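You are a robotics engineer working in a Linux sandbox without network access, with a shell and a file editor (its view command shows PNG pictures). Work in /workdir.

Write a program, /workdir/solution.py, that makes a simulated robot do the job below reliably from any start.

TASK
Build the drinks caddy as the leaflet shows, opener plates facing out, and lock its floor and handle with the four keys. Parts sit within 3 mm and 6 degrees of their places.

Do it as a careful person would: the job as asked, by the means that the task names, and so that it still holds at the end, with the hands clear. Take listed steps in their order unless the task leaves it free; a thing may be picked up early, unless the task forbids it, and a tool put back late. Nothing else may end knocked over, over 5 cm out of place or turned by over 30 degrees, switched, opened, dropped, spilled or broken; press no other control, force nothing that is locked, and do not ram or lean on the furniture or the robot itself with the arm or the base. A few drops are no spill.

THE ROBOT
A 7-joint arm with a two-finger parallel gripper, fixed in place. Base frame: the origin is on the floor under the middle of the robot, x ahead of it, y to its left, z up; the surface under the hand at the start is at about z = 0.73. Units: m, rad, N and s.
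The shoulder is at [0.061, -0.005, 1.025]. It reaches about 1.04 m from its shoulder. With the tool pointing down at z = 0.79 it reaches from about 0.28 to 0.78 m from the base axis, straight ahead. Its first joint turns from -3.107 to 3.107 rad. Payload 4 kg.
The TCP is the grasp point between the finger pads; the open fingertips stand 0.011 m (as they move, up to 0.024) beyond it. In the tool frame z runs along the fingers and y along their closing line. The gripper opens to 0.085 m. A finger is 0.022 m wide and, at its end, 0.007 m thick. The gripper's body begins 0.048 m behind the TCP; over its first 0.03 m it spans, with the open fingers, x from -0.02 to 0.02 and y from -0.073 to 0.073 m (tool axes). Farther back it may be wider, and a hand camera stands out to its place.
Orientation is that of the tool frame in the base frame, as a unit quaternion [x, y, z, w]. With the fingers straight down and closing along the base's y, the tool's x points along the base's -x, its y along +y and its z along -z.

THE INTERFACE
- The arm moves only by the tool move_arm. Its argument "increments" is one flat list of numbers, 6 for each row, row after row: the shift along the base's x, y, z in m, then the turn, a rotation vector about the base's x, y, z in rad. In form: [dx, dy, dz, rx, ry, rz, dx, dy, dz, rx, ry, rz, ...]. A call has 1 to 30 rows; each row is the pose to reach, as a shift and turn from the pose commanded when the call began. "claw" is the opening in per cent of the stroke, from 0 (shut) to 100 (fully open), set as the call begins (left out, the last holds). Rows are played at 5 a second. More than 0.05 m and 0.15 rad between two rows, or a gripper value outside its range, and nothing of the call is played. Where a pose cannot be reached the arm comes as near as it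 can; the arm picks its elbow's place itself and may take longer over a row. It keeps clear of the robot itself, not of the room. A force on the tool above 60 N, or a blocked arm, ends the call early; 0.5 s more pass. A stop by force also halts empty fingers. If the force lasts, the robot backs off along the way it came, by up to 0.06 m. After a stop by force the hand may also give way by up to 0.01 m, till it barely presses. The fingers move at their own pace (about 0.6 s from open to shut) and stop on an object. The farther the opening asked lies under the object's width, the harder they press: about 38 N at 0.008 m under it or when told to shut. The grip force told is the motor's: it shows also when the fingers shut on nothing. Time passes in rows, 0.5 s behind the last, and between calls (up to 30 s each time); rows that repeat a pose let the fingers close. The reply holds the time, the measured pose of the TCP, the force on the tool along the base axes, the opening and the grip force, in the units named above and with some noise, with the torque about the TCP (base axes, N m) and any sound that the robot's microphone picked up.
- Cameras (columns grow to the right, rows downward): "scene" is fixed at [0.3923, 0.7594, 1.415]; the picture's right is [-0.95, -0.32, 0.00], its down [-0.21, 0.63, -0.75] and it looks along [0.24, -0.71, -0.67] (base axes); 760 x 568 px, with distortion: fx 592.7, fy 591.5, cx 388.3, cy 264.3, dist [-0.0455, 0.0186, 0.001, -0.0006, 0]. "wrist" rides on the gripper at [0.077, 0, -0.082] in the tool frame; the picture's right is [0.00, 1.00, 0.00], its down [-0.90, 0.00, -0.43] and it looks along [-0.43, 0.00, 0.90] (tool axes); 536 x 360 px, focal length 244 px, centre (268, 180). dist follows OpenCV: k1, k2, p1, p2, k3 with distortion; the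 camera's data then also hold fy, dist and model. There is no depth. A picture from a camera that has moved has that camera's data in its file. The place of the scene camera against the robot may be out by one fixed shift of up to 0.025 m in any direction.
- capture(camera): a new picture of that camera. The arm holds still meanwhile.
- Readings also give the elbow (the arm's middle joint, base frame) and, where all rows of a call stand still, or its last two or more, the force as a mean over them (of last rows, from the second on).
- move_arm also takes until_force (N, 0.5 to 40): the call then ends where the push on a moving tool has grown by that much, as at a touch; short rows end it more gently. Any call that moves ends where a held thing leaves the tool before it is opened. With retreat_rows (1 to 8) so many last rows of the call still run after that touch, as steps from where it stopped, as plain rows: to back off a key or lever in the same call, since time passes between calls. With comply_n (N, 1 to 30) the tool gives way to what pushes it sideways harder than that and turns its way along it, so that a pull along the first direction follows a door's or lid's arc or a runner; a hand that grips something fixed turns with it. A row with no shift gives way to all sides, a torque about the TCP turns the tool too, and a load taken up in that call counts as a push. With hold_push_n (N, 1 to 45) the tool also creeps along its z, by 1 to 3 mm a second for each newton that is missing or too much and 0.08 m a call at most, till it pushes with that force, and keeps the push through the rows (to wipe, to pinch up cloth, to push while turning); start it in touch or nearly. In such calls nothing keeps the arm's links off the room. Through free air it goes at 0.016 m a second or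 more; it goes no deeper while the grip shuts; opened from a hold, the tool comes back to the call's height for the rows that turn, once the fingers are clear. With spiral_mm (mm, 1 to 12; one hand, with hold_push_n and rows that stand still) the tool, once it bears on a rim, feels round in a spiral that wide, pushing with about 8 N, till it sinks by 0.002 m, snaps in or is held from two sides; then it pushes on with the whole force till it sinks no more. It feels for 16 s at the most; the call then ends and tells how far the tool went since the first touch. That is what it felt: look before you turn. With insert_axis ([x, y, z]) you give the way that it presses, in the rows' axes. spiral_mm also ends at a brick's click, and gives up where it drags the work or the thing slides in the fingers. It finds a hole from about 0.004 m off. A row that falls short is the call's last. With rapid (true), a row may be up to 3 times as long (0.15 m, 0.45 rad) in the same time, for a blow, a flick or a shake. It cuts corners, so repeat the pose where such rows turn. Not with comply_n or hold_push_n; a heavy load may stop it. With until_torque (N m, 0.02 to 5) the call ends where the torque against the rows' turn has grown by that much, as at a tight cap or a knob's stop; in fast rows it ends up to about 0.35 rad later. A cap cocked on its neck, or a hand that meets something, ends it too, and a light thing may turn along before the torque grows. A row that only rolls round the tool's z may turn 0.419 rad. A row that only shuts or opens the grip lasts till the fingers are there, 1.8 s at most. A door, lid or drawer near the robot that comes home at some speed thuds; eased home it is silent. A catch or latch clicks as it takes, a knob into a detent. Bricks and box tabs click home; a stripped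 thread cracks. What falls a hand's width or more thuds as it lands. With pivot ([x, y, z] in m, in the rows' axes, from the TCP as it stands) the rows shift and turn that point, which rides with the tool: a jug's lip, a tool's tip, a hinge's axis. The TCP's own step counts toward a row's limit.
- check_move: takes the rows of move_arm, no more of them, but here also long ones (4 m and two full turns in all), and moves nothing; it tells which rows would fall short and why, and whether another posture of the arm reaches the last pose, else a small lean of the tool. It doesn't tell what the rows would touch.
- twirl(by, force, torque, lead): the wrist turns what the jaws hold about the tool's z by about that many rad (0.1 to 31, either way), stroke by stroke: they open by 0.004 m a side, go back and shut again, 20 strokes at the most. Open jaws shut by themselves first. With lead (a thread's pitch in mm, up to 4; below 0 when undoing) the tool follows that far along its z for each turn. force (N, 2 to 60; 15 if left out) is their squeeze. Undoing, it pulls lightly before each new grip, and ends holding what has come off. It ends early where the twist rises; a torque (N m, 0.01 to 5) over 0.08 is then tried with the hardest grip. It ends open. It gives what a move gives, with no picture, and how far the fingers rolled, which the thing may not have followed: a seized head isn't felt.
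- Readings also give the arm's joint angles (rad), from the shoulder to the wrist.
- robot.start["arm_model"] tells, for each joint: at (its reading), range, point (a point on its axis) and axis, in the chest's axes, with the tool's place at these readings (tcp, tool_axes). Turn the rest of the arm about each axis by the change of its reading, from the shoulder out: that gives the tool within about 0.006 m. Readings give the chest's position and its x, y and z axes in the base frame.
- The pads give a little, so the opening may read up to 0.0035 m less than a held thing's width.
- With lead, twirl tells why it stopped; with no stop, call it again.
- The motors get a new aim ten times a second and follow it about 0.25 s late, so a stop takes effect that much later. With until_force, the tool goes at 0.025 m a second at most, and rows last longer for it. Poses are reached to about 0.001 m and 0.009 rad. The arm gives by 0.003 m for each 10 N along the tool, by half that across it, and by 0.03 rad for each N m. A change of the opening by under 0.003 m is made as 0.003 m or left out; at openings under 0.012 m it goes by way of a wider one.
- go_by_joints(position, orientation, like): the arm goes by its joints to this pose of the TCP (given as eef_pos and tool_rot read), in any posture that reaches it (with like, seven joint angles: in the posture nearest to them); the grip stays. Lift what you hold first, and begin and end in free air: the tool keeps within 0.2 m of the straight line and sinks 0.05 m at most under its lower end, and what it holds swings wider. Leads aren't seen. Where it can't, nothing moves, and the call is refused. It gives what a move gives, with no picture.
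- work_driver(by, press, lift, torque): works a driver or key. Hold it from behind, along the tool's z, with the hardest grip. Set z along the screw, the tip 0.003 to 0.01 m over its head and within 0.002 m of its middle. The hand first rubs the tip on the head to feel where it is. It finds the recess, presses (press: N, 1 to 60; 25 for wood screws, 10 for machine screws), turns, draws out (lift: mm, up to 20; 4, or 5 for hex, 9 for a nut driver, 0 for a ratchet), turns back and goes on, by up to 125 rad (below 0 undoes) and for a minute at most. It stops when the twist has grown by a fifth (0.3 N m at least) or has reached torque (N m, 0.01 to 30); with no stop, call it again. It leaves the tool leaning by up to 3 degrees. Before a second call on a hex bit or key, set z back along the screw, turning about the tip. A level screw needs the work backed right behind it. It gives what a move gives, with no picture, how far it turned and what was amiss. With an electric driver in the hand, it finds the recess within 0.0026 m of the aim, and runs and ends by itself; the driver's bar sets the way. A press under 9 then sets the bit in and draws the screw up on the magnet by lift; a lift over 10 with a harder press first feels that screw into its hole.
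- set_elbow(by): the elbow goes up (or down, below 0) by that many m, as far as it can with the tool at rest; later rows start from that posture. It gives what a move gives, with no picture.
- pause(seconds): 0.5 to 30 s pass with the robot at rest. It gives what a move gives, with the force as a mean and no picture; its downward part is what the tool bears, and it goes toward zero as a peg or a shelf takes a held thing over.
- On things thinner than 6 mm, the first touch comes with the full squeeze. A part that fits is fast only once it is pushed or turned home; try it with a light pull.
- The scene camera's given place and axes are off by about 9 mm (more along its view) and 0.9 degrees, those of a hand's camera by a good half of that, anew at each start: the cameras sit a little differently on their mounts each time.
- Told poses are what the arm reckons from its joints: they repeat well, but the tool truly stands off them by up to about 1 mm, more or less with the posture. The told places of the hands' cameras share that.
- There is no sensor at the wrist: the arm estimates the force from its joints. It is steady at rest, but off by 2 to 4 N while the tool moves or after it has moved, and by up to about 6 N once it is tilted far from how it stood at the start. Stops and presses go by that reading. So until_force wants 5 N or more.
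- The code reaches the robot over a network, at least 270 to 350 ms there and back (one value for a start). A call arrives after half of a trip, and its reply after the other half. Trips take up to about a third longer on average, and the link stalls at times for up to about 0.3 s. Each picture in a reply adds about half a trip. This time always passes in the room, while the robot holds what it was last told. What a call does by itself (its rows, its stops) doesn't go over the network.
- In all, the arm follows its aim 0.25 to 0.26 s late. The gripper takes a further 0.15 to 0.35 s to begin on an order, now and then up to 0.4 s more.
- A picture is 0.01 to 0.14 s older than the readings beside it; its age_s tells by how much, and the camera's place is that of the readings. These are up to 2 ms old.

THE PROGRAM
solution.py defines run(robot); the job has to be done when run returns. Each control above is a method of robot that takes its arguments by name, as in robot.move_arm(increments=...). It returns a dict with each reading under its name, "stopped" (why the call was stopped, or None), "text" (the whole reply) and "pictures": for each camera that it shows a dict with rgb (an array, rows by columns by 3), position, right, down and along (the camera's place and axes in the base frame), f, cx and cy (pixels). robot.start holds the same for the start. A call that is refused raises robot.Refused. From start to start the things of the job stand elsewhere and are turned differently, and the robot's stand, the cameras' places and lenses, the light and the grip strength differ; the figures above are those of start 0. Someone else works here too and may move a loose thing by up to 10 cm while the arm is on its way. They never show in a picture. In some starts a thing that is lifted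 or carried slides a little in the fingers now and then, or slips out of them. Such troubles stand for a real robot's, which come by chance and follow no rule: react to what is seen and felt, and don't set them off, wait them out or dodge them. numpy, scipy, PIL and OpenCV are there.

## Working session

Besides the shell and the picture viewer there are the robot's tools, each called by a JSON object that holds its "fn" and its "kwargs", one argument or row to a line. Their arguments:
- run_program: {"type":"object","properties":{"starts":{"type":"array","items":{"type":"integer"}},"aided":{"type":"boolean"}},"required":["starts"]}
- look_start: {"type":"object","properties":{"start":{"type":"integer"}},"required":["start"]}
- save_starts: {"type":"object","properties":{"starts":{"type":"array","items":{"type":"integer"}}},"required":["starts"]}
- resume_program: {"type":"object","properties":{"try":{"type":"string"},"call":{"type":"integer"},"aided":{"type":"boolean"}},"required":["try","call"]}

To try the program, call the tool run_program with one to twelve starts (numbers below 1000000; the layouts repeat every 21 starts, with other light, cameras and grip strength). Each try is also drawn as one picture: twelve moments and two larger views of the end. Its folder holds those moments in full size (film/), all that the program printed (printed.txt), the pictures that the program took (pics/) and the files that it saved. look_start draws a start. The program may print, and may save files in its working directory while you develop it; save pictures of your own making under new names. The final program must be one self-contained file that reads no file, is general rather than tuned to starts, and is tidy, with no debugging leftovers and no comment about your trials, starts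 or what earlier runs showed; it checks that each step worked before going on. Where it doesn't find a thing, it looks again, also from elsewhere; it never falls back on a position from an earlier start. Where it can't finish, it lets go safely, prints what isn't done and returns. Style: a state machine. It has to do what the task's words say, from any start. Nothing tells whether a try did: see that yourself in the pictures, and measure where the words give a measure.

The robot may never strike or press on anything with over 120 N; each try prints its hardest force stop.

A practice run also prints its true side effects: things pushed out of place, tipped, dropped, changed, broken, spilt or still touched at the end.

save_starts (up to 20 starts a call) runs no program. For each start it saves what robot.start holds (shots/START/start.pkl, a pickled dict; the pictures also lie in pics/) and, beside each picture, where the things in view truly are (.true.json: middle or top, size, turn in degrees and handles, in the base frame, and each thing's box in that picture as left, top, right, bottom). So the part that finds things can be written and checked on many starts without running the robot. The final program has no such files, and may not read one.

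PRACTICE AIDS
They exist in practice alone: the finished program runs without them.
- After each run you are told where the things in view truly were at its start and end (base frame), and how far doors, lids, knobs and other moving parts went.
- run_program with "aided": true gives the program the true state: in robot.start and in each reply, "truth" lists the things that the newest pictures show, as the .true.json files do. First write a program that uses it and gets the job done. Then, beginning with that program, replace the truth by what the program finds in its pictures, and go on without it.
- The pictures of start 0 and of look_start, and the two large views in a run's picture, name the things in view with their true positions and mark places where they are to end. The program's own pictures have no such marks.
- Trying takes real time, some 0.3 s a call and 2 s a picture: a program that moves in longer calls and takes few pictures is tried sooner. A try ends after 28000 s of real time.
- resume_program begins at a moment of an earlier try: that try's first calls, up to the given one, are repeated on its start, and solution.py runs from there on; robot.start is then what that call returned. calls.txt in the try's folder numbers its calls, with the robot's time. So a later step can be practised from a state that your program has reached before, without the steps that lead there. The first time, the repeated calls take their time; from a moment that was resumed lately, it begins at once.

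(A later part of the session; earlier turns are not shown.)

View /workdir/pics/a.png

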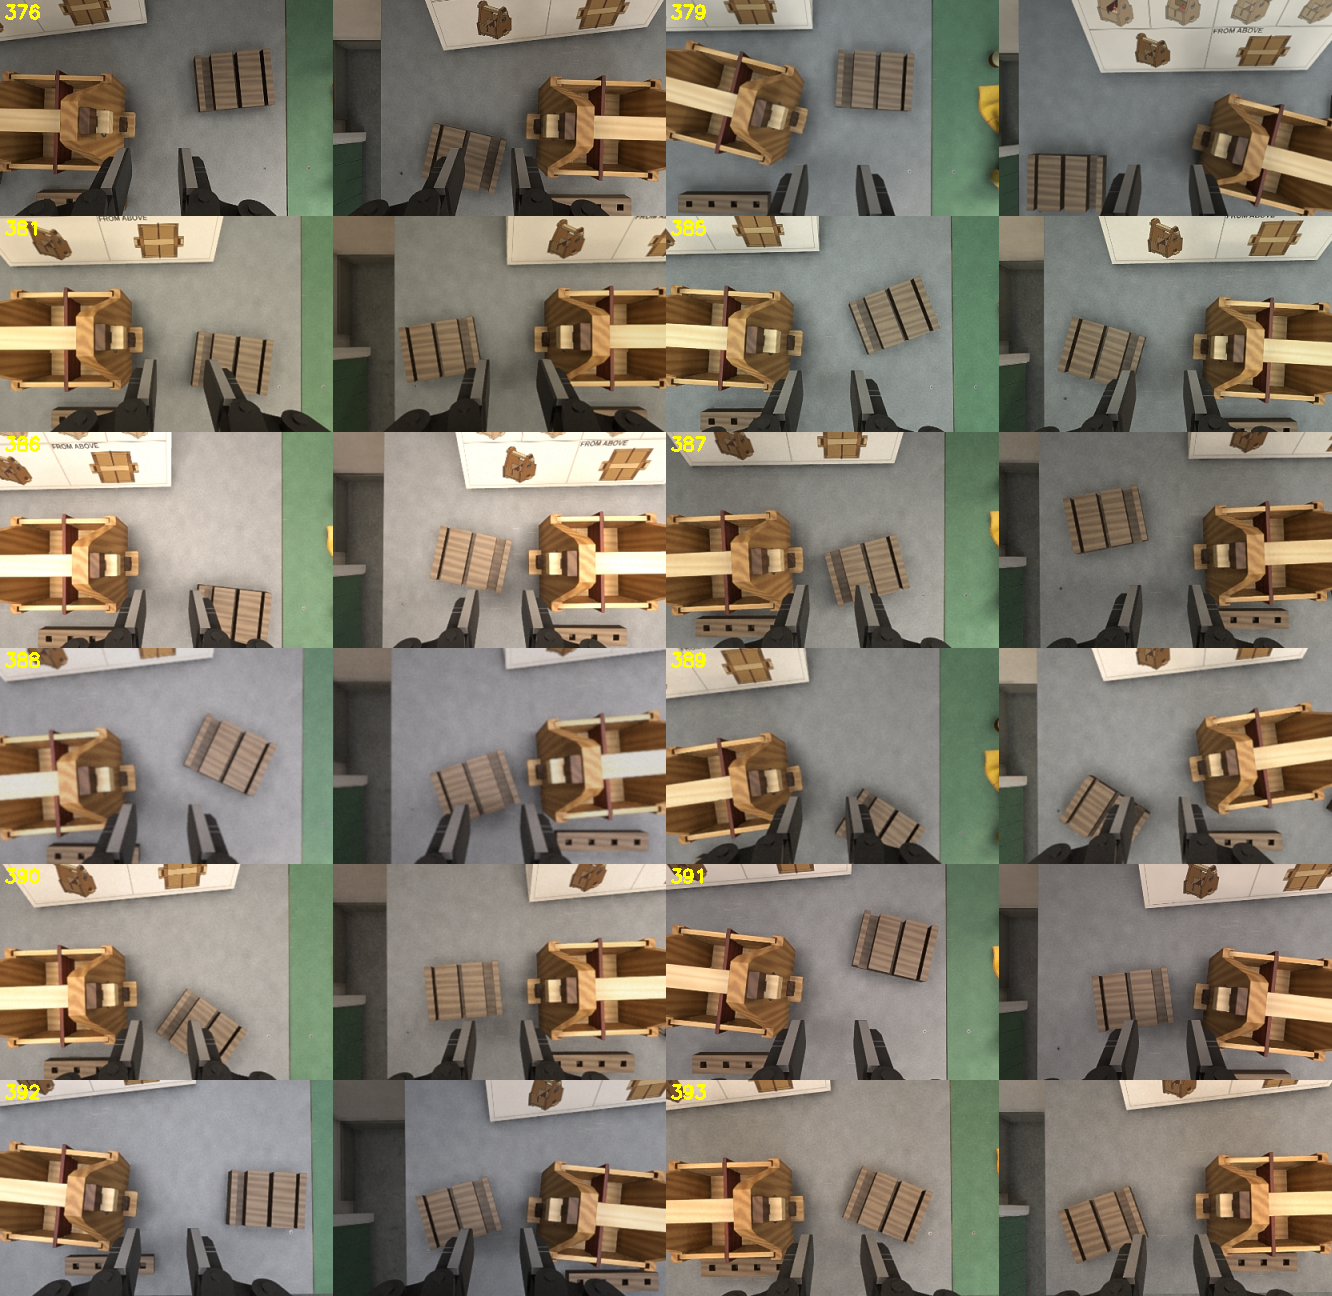

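{"fn": "run_program", "kwargs": {
  "starts": [400,401,402,403,404,405,406,407,408,409,410,411]
}}

```text
start 400: the program ran to its end; ended at 743 s after 353 calls; force stops 0; side effects: none; picture: runs/040_start400/film.png
truly, at the start (base frame, m): caddy floor middle [0.56, 0.07, 0.742], turned -102.0 degrees; caddy end middle [0.49, 0.378, 0.844], turned 89.0 degrees; caddy side middle [0.491, 0.434, 0.774], turned -91.0 degrees; cross divider middle [0.492, 0.486, 0.762], turned -91.0 degrees; caddy end middle [0.614, -0.124, 0.844], turned -93.0 degrees; caddy side middle [0.611, -0.18, 0.774], turned -93.0 degrees; short divider middle [0.608, -0.232, 0.762], turned -93.0 degrees; caddy handle middle [0.643, 0.368, 0.739], turned -80.0 degrees; tusk key middle [0.44, 0.31, 0.751], turned 69.0 degrees; tusk key middle [0.374, 0.329, 0.751], turned 132.0 degrees; tusk key middle [0.424, 0.031, 0.751], turned 42.0 degrees; tusk key middle [0.349, -0.051, 0.751], turned 25.0 degrees; end rack middle [0.491, 0.43, 0.743], turned -91.0 degrees; key block middle [0.368, 0.12, 0.742], turned -90.0 degrees
truly, at the end (base frame, m): caddy floor middle [0.559, 0.07, 0.742], turned -104.0 degrees; caddy end middle [0.578, 0.146, 0.836], turned 76.0 degrees; caddy side middle [0.489, 0.09, 0.79], turned -14.0 degrees; cross divider middle [0.559, 0.072, 0.802], turned -104.0 degrees; caddy end middle [0.539, -0.004, 0.836], turned -104.0 degrees; caddy side middle [0.629, 0.054, 0.79], turned -14.0 degrees; short divider middle [0.559, 0.072, 0.802], turned -15.0 degrees; caddy handle middle [0.559, 0.071, 0.911], turned -104.0 degrees; tusk key middle [0.582, 0.16, 0.753], turned 76.0 degrees; tusk key middle [0.536, -0.018, 0.919],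 turned 76.0 degrees; tusk key middle [0.582, 0.161, 0.919], turned 76.0 degrees; caddy leaflet middle [0.813, 0.158, 0.863], turned -89.0 degrees; end rack middle [0.491, 0.43, 0.743], turned -91.0 degrees; key block middle [0.368, 0.12, 0.742], turned -90.0 degrees
Done: the caddy is built and locked.

start 401: the program ran to its end; ended at 907 s after 434 calls; force stops 0; side effects: none; picture: runs/040_start401/film.png
truly, at the start (base frame, m): caddy floor middle [0.609, 0.081, 0.742], turned -81.0 degrees; caddy end middle [0.615, 0.319, 0.844], turned 65.0 degrees; caddy side middle [0.638, 0.37, 0.774], turned -115.0 degrees; cross divider middle [0.66, 0.417, 0.762], turned -115.0 degrees; caddy end middle [0.714, -0.186, 0.844], turned -104.0 degrees; caddy side middle [0.7, -0.24, 0.774], turned -104.0 degrees; short divider middle [0.687, -0.29, 0.762], turned -104.0 degrees; caddy handle middle [0.747, 0.075, 0.739], turned -89.0 degrees; tusk key middle [0.624, -0.114, 0.751], turned 67.0 degrees; tusk key middle [0.666, 0.242, 0.751], turned -67.0 degrees; tusk key middle [0.503, -0.144, 0.751], turned 119.0 degrees; tusk key middle [0.528, 0.239, 0.751], turned -164.0 degrees; key block middle [0.468, 0.07, 0.742], turned -90.0 degrees; end rack middle [0.637, 0.366, 0.743], turned -115.0 degrees; caddy leaflet middle [0.885, 0.115, 0.863], turned -91.0 degrees
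truly, at the end (base frame, m): caddy floor middle [0.608, 0.078, 0.742], turned -81.0 degrees; caddy end middle [0.595, 0.155, 0.836], turned 100.0 degrees; caddy side middle [0.679, 0.089, 0.79], turned -171.0 degrees; cross divider middle [0.608, 0.076, 0.802], turned 99.0 degrees; caddy end middle [0.621, 0.001, 0.836], turned -80.0 degrees; caddy side middle [0.537, 0.065, 0.79], turned -171.0 degrees; short divider middle [0.608, 0.077, 0.802], turned -171.0 degrees; caddy handle middle [0.608, 0.078, 0.911], turned 100.0 degrees; tusk key middle [0.623, -0.014, 0.753], turned 100.0 degrees; tusk key middle [0.593, 0.17, 0.919], turned 100.0 degrees; tusk key middle [0.623, -0.014, 0.919], turned 99.0 degrees; tusk key middle [0.593, 0.17, 0.753], turned -80.0 degrees; end rack middle [0.636, 0.366, 0.743], turned -115.0 degrees; key block middle [0.468, 0.07, 0.742], turned -90.0 degrees; caddy leaflet middle [0.885, 0.115, 0.863], turned -91.0 degrees
Done: the caddy is built and locked.

start 402: the program ran to its end; ended at 904 s after 439 calls; force stops 0; side effects: none; picture: runs/040_start402/film.png
truly, at the start (base frame, m): caddy floor middle [0.572, 0.143, 0.742], turned -90.0 degrees; caddy end middle [0.563, 0.386, 0.844], turned 100.0 degrees; caddy side middle [0.554, 0.441, 0.774], turned -80.0 degrees; cross divider middle [0.546, 0.492, 0.762], turned -80.0 degrees; caddy end middle [0.535, -0.097, 0.844], turned -97.0 degrees; caddy side middle [0.528, -0.153, 0.774], turned -97.0 degrees; short divider middle [0.522, -0.204, 0.762], turned -97.0 degrees; caddy handle middle [0.693, 0.16, 0.739], turned -87.0 degrees; tusk key middle [0.433, -0.036, 0.751], turned 148.0 degrees; tusk key middle [0.399, 0.427, 0.751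], turned 9.0 degrees; tusk key middle [0.42, -0.075, 0.751], turned 96.0 degrees; tusk key middle [0.616, -0.029, 0.751], turned 84.0 degrees; board rack middle [0.529, -0.149, 0.743], turned -97.0 degrees; key block middle [0.418, 0.12, 0.742], turned -90.0 degrees; caddy leaflet middle [0.828, 0.096, 0.863], turned -89.0 degrees
truly, at the end (base frame, m): caddy floor middle [0.574, 0.139, 0.742], turned -90.0 degrees; caddy end middle [0.573, 0.217, 0.836], turned 90.0 degrees; caddy side middle [0.502, 0.14, 0.79], turned 0.0 degrees; cross divider middle [0.574, 0.141, 0.802], turned -90.0 degrees; caddy end middle [0.573, 0.061, 0.836], turned -90.0 degrees; caddy side middle [0.646, 0.14, 0.79], turned 0.0 degrees; short divider middle [0.574, 0.14, 0.802], turned 0.0 degrees; caddy handle middle [0.573, 0.139, 0.911], turned -90.0 degrees; tusk key middle [0.573, 0.047, 0.919], turned 90.0 degrees; tusk key middle [0.574, 0.232, 0.753], turned -90.0 degrees; tusk key middle [0.573, 0.232, 0.919], turned -90.0 degrees; end rack middle [0.555, 0.437, 0.743], turned -80.0 degrees; key block middle [0.418, 0.12, 0.742], turned -90.0 degrees; caddy leaflet middle [0.829, 0.097, 0.863], turned -89.0 degrees
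Done: the caddy is built and locked.

start 403: the program ran to its end; ended at 960 s after 452 calls; force stops 0; side effects: none; picture: runs/040_start403/film.png
truly, at the start (base frame, m): caddy floor middle [0.557, 0.245, 0.742], turned -90.0 degrees; caddy end middle [0.564, 0.441, 0.844], turned 84.0 degrees; caddy side middle [0.57, 0.497, 0.774], turned -96.0 degrees; cross divider middle [0.576, 0.549, 0.762], turned -96.0 degrees; caddy end middle [0.577, -0.023, 0.844], turned -87.0 degrees; caddy side middle [0.58, -0.079, 0.774], turned -87.0 degrees; short divider middle [0.583, -0.131, 0.762], turned -87.0 degrees; caddy handle middle [0.69, 0.212, 0.739], turned -81.0 degrees; tusk key middle [0.431, 0.413, 0.751], turned 130.0 degrees; tusk key middle [0.564, 0.039, 0.751], turned -167.0 degrees; tusk key middle [0.383, 0.047, 0.751], turned -106.0 degrees; tusk key middle [0.472, 0.07, 0.751], turned 2.0 degrees; key block middle [0.418, 0.22, 0.742], turned -90.0 degrees; end rack middle [0.57, 0.493, 0.743], turned -96.0 degrees
truly, at the end (base frame, m): caddy floor middle [0.562, 0.244, 0.742], turned -89.0 degrees; caddy end middle [0.56, 0.323, 0.836], turned 91.0 degrees; caddy side middle [0.634, 0.248, 0.79], turned -179.0 degrees; cross divider middle [0.563, 0.246, 0.802], turned -89.0 degrees; caddy end middle [0.564, 0.167, 0.836], turned -89.0 degrees; caddy side middle [0.49, 0.245, 0.79], turned 1.0 degrees; short divider middle [0.563, 0.246, 0.802], turned 1.0 degrees; caddy handle middle [0.563, 0.244, 0.911], turned -89.0 degrees; tusk key middle [0.56, 0.337, 0.753], turned 91.0 degrees; tusk key middle [0.563, 0.152, 0.753], turned 91.0 degrees; tusk key middle [0.565, 0.152, 0.919], turned 91.0 degrees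; tusk key middle [0.561, 0.337, 0.919], turned 91.0 degrees; end rack middle [0.57, 0.493, 0.743], turned -96.0 degrees; key block middle [0.418, 0.22, 0.742], turned -90.0 degrees; caddy leaflet middle [0.874, 0.269, 0.863], turned -79.0 degrees
Done: the caddy is built and locked.

start 404: the program ran to its end; ended at 919 s after 434 calls; force stops 0; side effects: none; picture: runs/040_start404/film.png
truly, at the start (base frame, m): caddy floor middle [0.613, 0.22, 0.742], turned -90.0 degrees; caddy end middle [0.602, 0.458, 0.844], turned 126.0 degrees; caddy side middle [0.569, 0.503, 0.774], turned -54.0 degrees; cross divider middle [0.538, 0.545, 0.762], turned -54.0 degrees; caddy end middle [0.537, 0.022, 0.844], turned -95.0 degrees; caddy side middle [0.533, -0.034, 0.774], turned -95.0 degrees; short divider middle [0.529, -0.085, 0.762], turned -95.0 degrees; caddy handle middle [0.731, 0.208, 0.739], turned 89.0 degrees; tusk key middle [0.761, 0.374, 0.751], turned -41.0 degrees; tusk key middle [0.581, 0.363, 0.751], turned 11.0 degrees; tusk key middle [0.505, 0.169, 0.751], turned 149.0 degrees; tusk key middle [0.618, -0.132, 0.751], turned -92.0 degrees; key block middle [0.468, 0.22, 0.742], turned -90.0 degrees; board rack middle [0.533, -0.03, 0.743], turned -95.0 degrees
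truly, at the end (base frame, m): caddy floor middle [0.618, 0.216, 0.742], turned -80.0 degrees; caddy end middle [0.604, 0.293, 0.836], turned 100.0 degrees; caddy side middle [0.689, 0.231, 0.79], turned 10.0 degrees; cross divider middle [0.618, 0.218, 0.802], turned -80.0 degrees; caddy end middle [0.632, 0.14, 0.836], turned -80.0 degrees; caddy side middle [0.547, 0.205, 0.79], turned 10.0 degrees; short divider middle [0.618, 0.218, 0.802], turned 10.0 degrees; caddy handle middle [0.618, 0.216, 0.911], turned 100.0 degrees; tusk key middle [0.633, 0.126, 0.919], turned 100.0 degrees; tusk key middle [0.601, 0.308, 0.753], turned 100.0 degrees; tusk key middle [0.634, 0.125, 0.753], turned 100.0 degrees; tusk key middle [0.601, 0.308, 0.919], turned 100.0 degrees; end rack middle [0.571, 0.5, 0.743], turned -54.0 degrees; key block middle [0.468, 0.22, 0.742], turned -90.0 degrees
Done: the caddy is built and locked.

start 405: the program ran to its end; ended at 1047 s after 497 calls; force stops 0; side effects: none; picture: runs/040_start405/film.png
truly, at the start (base frame, m): caddy floor middle [0.546, 0.154, 0.742], turned -96.0 degrees; caddy end middle [0.478, 0.45, 0.844], turned 86.0 degrees; cross divider middle [0.486, 0.558, 0.762], turned -94.0 degrees; caddy end middle [0.567, -0.015, 0.844], turned -84.0 degrees; caddy side middle [0.574, -0.071, 0.774], turned -84.0 degrees; short divider middle [0.579, -0.122, 0.762], turned -84.0 degrees; caddy handle middle [0.689, 0.235, 0.739], turned -96.0 degrees; tusk key middle [0.558, 0.371, 0.751], turned 142.0 degrees; tusk key middle [0.426, 0.359, 0.751], turned -131.0 degrees; tusk key middle [0.398, 0.089, 0.751], turned -99.0 degrees; tusk key middle [0.695, 0.065, 0.751], turned -94.0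 degrees; board rack middle [0.573, -0.067, 0.743], turned -84.0 degrees; key block middle [0.418, 0.22, 0.742], turned -90.0 degrees; polishing cloth middle [0.53, -0.38, 0.751], its own corners [[0.442, -0.346, 0.739], [0.489, -0.389, 0.732], [0.492, -0.433, 0.755], [0.653, -0.293, 0.731]], 28% lying open; oil bottle middle [0.708, -0.33, 0.767], turned -90.0 degrees
truly, at the end (base frame, m): caddy floor middle [0.549, 0.167, 0.742], turned -97.0 degrees; caddy end middle [0.559, 0.245, 0.836], turned 83.0 degrees; caddy side middle [0.478, 0.177, 0.79], turned -7.0 degrees; cross divider middle [0.55, 0.168, 0.802], turned -97.0 degrees; caddy end middle [0.54, 0.09, 0.836], turned -97.0 degrees; caddy side middle [0.621, 0.16, 0.79], turned -7.0 degrees; caddy handle middle [0.549, 0.168, 0.911], turned -97.0 degrees; tusk key middle [0.56, 0.26, 0.919], turned -97.0 degrees; tusk key middle [0.561, 0.259, 0.753], turned -97.0 degrees; tusk key middle [0.538, 0.076, 0.919], turned -97.0 degrees; tusk key middle [0.537, 0.075, 0.753], turned 83.0 degrees; key block middle [0.418, 0.22, 0.742], turned -90.0 degrees; end rack middle [0.481, 0.502, 0.743], turned -94.0 degrees; caddy leaflet middle [0.873, 0.303, 0.863], turned -82.0 degrees
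Done: the caddy is built and locked.

start 406: the program ran to its end; ended at 826 s after 394 calls; force stops 0; side effects: none; picture: runs/040_start406/film.png
truly, at the start (base frame, m): caddy floor middle [0.574, 0.125, 0.742], turned -93.0 degrees; caddy end middle [0.557, 0.363, 0.844], turned 74.0 degrees; caddy side middle [0.572, 0.417, 0.774], turned -106.0 degrees; cross divider middle [0.586, 0.467, 0.762], turned -106.0 degrees; caddy end middle [0.605, -0.123, 0.844], turned -70.0 degrees; caddy side middle [0.625, -0.176, 0.774], turned -70.0 degrees; short divider middle [0.643, -0.224, 0.762], turned -70.0 degrees; caddy handle middle [0.72, 0.152, 0.739], turned -91.0 degrees; tusk key middle [0.395, -0.023, 0.751], turned 131.0 degrees; tusk key middle [0.388, 0.302, 0.751], turned 83.0 degrees; tusk key middle [0.581, 0.273, 0.751], turned 98.0 degrees; tusk key middle [0.466, -0.052, 0.751], turned -169.0 degrees; key block middle [0.418, 0.12, 0.742], turned -90.0 degrees; end rack middle [0.571, 0.413, 0.743], turned -106.0 degrees
truly, at the end (base frame, m): caddy floor middle [0.574, 0.125, 0.742], turned -94.0 degrees; caddy end middle [0.578, 0.203, 0.836], turned 87.0 degrees; caddy side middle [0.502, 0.13, 0.79], turned -3.0 degrees; cross divider middle [0.574, 0.126, 0.802], turned -94.0 degrees; caddy end middle [0.569, 0.047, 0.836], turned -93.0 degrees; caddy side middle [0.646, 0.121, 0.79], turned -3.0 degrees; short divider middle [0.574, 0.126, 0.802], turned -3.0 degrees; caddy handle middle [0.573, 0.125, 0.911], turned -93.0 degrees; tusk key middle [0.567, 0.033, 0.919], turned 87.0 degrees; tusk key middle [0.578, 0.218, 0.919], turned 86.0 degrees; tusk key middle [0.579, 0.217, 0.753], turned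 87.0 degrees; tusk key middle [0.568, 0.032, 0.753], turned 87.0 degrees; end rack middle [0.571, 0.412, 0.743], turned -106.0 degrees; key block middle [0.418, 0.12, 0.742], turned -90.0 degrees; caddy leaflet middle [0.853, 0.187, 0.863], turned -89.0 degrees
Done: the caddy is built and locked.

start 407: the program ran to its end; ended at 835 s after 407 calls; force stops 0; side effects: none; picture: runs/040_start407/film.png
truly, at the start (base frame, m): caddy floor middle [0.613, 0.174, 0.742], turned -92.0 degrees; caddy end middle [0.614, 0.347, 0.844], turned 79.0 degrees; caddy side middle [0.625, 0.402, 0.774], turned -101.0 degrees; cross divider middle [0.635, 0.453, 0.762], turned -101.0 degrees; caddy end middle [0.521, -0.083, 0.844], turned -96.0 degrees; caddy side middle [0.516, -0.139, 0.774], turned -96.0 degrees; short divider middle [0.51, -0.19, 0.762], turned -96.0 degrees; caddy handle middle [0.739, 0.166, 0.739], turned -90.0 degrees; tusk key middle [0.521, 0.448, 0.751], turned -109.0 degrees; tusk key middle [0.515, 0.025, 0.751], turned 35.0 degrees; tusk key middle [0.578, 0.0, 0.751], turned 107.0 degrees; tusk key middle [0.689, -0.002, 0.751], turned -102.0 degrees; key block middle [0.468, 0.17, 0.742], turned -90.0 degrees; end rack middle [0.624, 0.398, 0.743], turned -101.0 degrees
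truly, at the end (base frame, m): caddy floor middle [0.615, 0.171, 0.742], turned -91.0 degrees; caddy end middle [0.616, 0.249, 0.836], turned 89.0 degrees; caddy side middle [0.687, 0.172, 0.79], turned -1.0 degrees; cross divider middle [0.615, 0.172, 0.802], turned 89.0 degrees; caddy end middle [0.614, 0.094, 0.836], turned -91.0 degrees; caddy side middle [0.543, 0.174, 0.79], turned -1.0 degrees; short divider middle [0.615, 0.172, 0.802], turned -1.0 degrees; caddy handle middle [0.614, 0.172, 0.911], turned -91.0 degrees; tusk key middle [0.615, 0.265, 0.919], turned -90.0 degrees; tusk key middle [0.617, 0.264, 0.753], turned 89.0 degrees; tusk key middle [0.613, 0.079, 0.919], turned -90.0 degrees; tusk key middle [0.614, 0.078, 0.753], turned -91.0 degrees; end rack middle [0.624, 0.398, 0.743], turned -101.0 degrees; key block middle [0.468, 0.17, 0.742], turned -90.0 degrees; caddy leaflet middle [0.876, 0.203, 0.863], turned -89.0 degrees
Done: the caddy is built and locked.

start 408: the program ran to its end; ended at 969 s after 456 calls; force stops 0; side effects: none; picture: runs/040_start408/film.png
truly, at the start (base frame, m): caddy floor middle [0.546, 0.097, 0.742], turned -89.0 degrees; caddy end middle [0.628, 0.344, 0.844], turned 101.0 degrees; caddy side middle [0.617, 0.399, 0.774], turned -79.0 degrees; cross divider middle [0.607, 0.45, 0.762], turned -79.0 degrees; caddy end middle [0.518, -0.081, 0.844], turned -75.0 degrees; caddy side middle [0.532, -0.135, 0.774], turned -75.0 degrees; short divider middle [0.546, -0.185, 0.762], turned -75.0 degrees; caddy handle middle [0.692, 0.131, 0.739], turned -81.0 degrees; tusk key middle [0.56, 0.24, 0.751], turned -46.0 degrees; tusk key middle [0.659, -0.048, 0.751], turned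 23.0 degrees; tusk key middle [0.458, 0.4, 0.751], turned 61.0 degrees; tusk key middle [0.388, -0.021, 0.751], turned -103.0 degrees; key block middle [0.418, 0.12, 0.742], turned -90.0 degrees; board rack middle [0.531, -0.131, 0.743], turned -75.0 degrees
truly, at the end (base frame, m): caddy floor middle [0.55, 0.111, 0.742], turned -86.0 degrees; caddy end middle [0.546, 0.19, 0.836], turned 94.0 degrees; caddy side middle [0.479, 0.108, 0.79], turned 3.0 degrees; cross divider middle [0.551, 0.113, 0.802], turned 93.0 degrees; caddy end middle [0.555, 0.033, 0.836], turned -86.0 degrees; caddy side middle [0.623, 0.117, 0.79], turned 3.0 degrees; short divider middle [0.551, 0.113, 0.802], turned 3.0 degrees; caddy handle middle [0.551, 0.111, 0.911], turned -86.0 degrees; tusk key middle [0.545, 0.204, 0.753], turned 94.0 degrees; tusk key middle [0.556, 0.019, 0.919], turned 94.0 degrees; tusk key middle [0.545, 0.204, 0.919], turned 94.0 degrees; tusk key middle [0.556, 0.019, 0.753], turned 94.0 degrees; end rack middle [0.618, 0.395, 0.743], turned -79.0 degrees; key block middle [0.418, 0.12, 0.742], turned -90.0 degrees
Done: the caddy is built and locked.

start 409: the program ran to its end; ended at 1037 s after 489 calls; force stops 0; side effects: none; picture: runs/040_start409/film.png
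truly, at the start (base frame, m): caddy floor middle [0.662, 0.138, 0.742], turned -84.0 degrees; caddy end middle [0.639, 0.317, 0.844], turned 109.0 degrees; caddy side middle [0.621, 0.37, 0.774], turned -71.0 degrees; cross divider middle [0.603, 0.419, 0.762], turned -71.0 degrees; caddy end middle [0.737, -0.095, 0.844], turned -114.0 degrees; caddy side middle [0.713, -0.146, 0.774], turned -114.0 degrees; short divider middle [0.692, -0.194, 0.762], turned -114.0 degrees; caddy handle middle [0.809, 0.219, 0.739], turned 96.0 degrees; tusk key middle [0.825, -0.001, 0.751], turned -144.0 degrees; tusk key middle [0.59, -0.017, 0.751], turned 24.0 degrees; tusk key middle [0.57, -0.111, 0.751], turned -32.0 degrees; tusk key middle [0.489, -0.007, 0.751], turned -89.0 degrees; end rack middle [0.622, 0.366, 0.743], turned -71.0 degrees; key block middle [0.518, 0.12, 0.742], turned -90.0 degrees
truly, at the end (base frame, m): caddy floor middle [0.661, 0.149, 0.742], turned -86.0 degrees; caddy end middle [0.655, 0.227, 0.836], turned 95.0 degrees; caddy side middle [0.732, 0.156, 0.79], turned -176.0 degrees; cross divider middle [0.661, 0.151, 0.802], turned -86.0 degrees; caddy end middle [0.667, 0.072, 0.836], turned -85.0 degrees; caddy side middle [0.589, 0.145, 0.79], turned 4.0 degrees; short divider middle [0.661, 0.151, 0.802], turned 4.0 degrees; caddy handle middle [0.661, 0.15, 0.911], turned 94.0 degrees; tusk key middle [0.654, 0.242, 0.753], turned -85.0 degrees; tusk key middle [0.654, 0.242, 0.919], turned 95.0 degrees; end rack middle [0.622, 0.366, 0.743], turned -71.0 degrees; key block middle [0.518, 0.12, 0.742], turned -90.0 degrees
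Done: the caddy is built and locked.

start 410: the program ran to its end; ended at 959 s after 475 calls; force stops 0; side effects: none; picture: runs/040_start410/film.png
truly, at the start (base frame, m): caddy floor middle [0.627, 0.208, 0.742], turned -88.0 degrees; caddy end middle [0.491, 0.447, 0.844], turned 57.0 degrees; caddy side middle [0.521, 0.494, 0.774], turned -123.0 degrees; cross divider middle [0.549, 0.538, 0.762], turned -123.0 degrees; caddy end middle [0.567, -0.022, 0.844], turned -123.0 degrees; caddy side middle [0.537, -0.069, 0.774], turned -123.0 degrees; short divider middle [0.509, -0.113, 0.762], turned -123.0 degrees; caddy handle middle [0.76, 0.22, 0.739], turned -86.0 degrees; tusk key middle [0.51, 0.319, 0.751], turned -21.0 degrees; tusk key middle [0.429, 0.076, 0.751], turned -164.0 degrees; tusk key middle [0.74, 0.044, 0.751], turned -115.0 degrees; tusk key middle [0.705, 0.36, 0.751], turned -139.0 degrees; key block middle [0.468, 0.22, 0.742], turned -90.0 degrees; end rack middle [0.519, 0.491, 0.743], turned -123.0 degrees
truly, at the end (base frame, m): caddy floor middle [0.629, 0.204, 0.742], turned -80.0 degrees; caddy end middle [0.616, 0.28, 0.836], turned 99.0 degrees; caddy side middle [0.558, 0.193, 0.79], turned 10.0 degrees; cross divider middle [0.629, 0.205, 0.802], turned -80.0 degrees; caddy end middle [0.642, 0.127, 0.836], turned -80.0 degrees; caddy side middle [0.7, 0.217, 0.79], turned 9.0 degrees; short divider middle [0.629, 0.205, 0.802], turned 10.0 degrees; caddy handle middle [0.629, 0.203, 0.911], turned -80.0 degrees; tusk key middle [0.614, 0.295, 0.753], turned 99.0 degrees; tusk key middle [0.614, 0.295, 0.919], turned -81.0 degrees; end rack middle [0.519, 0.49, 0.743], turned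 -123.0 degrees; key block middle [0.468, 0.22, 0.742], turned -90.0 degrees; caddy leaflet middle [0.921, 0.299, 0.863], turned -83.0 degrees
Done: the caddy is built and locked.

start 411: the program ran to its end; ended at 976 s after 474 calls; force stops 0; side effects: none; picture: runs/040_start411/film.png
truly, at the start (base frame, m): caddy floor middle [0.613, 0.12, 0.742], turned -90.0 degrees; caddy end middle [0.62, 0.322, 0.844], turned 95.0 degrees; caddy side middle [0.615, 0.378, 0.774], turned -85.0 degrees; cross divider middle [0.61, 0.43, 0.762], turned -85.0 degrees; caddy end middle [0.573, -0.065, 0.844], turned -126.0 degrees; caddy side middle [0.541, -0.111, 0.774], turned -126.0 degrees; short divider middle [0.51, -0.153, 0.762], turned -126.0 degrees; caddy handle middle [0.747, 0.114, 0.739], turned -91.0 degrees; tusk key middle [0.442, 0.253, 0.751], turned -37.0 degrees; tusk key middle [0.602, 0.262, 0.751], turned 138.0 degrees; tusk key middle [0.506, 0.03, 0.751], turned 12.0 degrees; tusk key middle [0.507, 0.293, 0.751], turned 166.0 degrees
truly, at the end (base frame, m): caddy floor middle [0.611, 0.131, 0.742], turned -89.0 degrees; caddy end middle [0.609, 0.21, 0.836], turned 91.0 degrees; caddy side middle [0.683, 0.134, 0.79], turned 1.0 degrees; cross divider middle [0.61, 0.132, 0.802], turned -89.0 degrees; caddy end middle [0.612, 0.054, 0.836], turned -89.0 degrees; caddy side middle [0.539, 0.131, 0.79], turned 1.0 degrees; short divider middle [0.61, 0.132, 0.802], turned 2.0 degrees; caddy handle middle [0.611, 0.132, 0.911], turned -89.0 degrees; tusk key middle [0.608, 0.225, 0.919], turned 91.0 degrees; tusk key middle [0.609, 0.224, 0.753], turned 91.0 degrees; end rack middle [0.615, 0.374, 0.743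], turned -85.0 degrees; key block middle [0.468, 0.12, 0.742], turned -90.0 degrees
Done: the caddy is built and locked.
```

```bash
cd /workdir && cat dev/ends.py && ls runs/040_start400 && ls runs/040_start400/pics | tail -4 && tail -5 runs/040_start400/calls.txt | cut -c1-300; cat runs/040_start400/printed.txt; python dev/ends.py 040
```

```text
"""ends.py RUN : the two last wrist pictures of each try, as one sheet"""
import sys,glob,cv2,numpy as np
ims=[]
for d in sorted(glob.glob(f'/workdir/runs/{sys.argv[1]}*')):
    ps=sorted(glob.glob(d+'/pics/*_wrist.png'),key=lambda p:int(p.split('/')[-1].split('_')[0]))[-2:]
    row=[cv2.imread(p) for p in ps]
    row=[cv2.resize(r[20:290,60:476],None,fx=0.8,fy=0.8,interpolation=cv2.INTER_AREA) for r in row]
    im=np.hstack(row); cv2.putText(im,d.split('start')[-1],(4,18),0,0.6,(0,255,255),2); ims.append(im)
if len(ims)%2: ims.append(ims[0]*0)
cv2.imwrite('/workdir/pics/a.png',np.vstack([np.hstack(ims[i:i+2]) for i in range(0,len(ims),2)]))
calls.txt
film
film.png
pics
printed.txt
solution.py
395_wrist.json
395_wrist.png
398_wrist.json
398_wrist.png
349 737.1 s move_arm
350 737.4 s capture
351 740.9 s move_arm
352 742.6 s move_arm
353 743.0 s capture
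Done: the caddy is built and locked.
```

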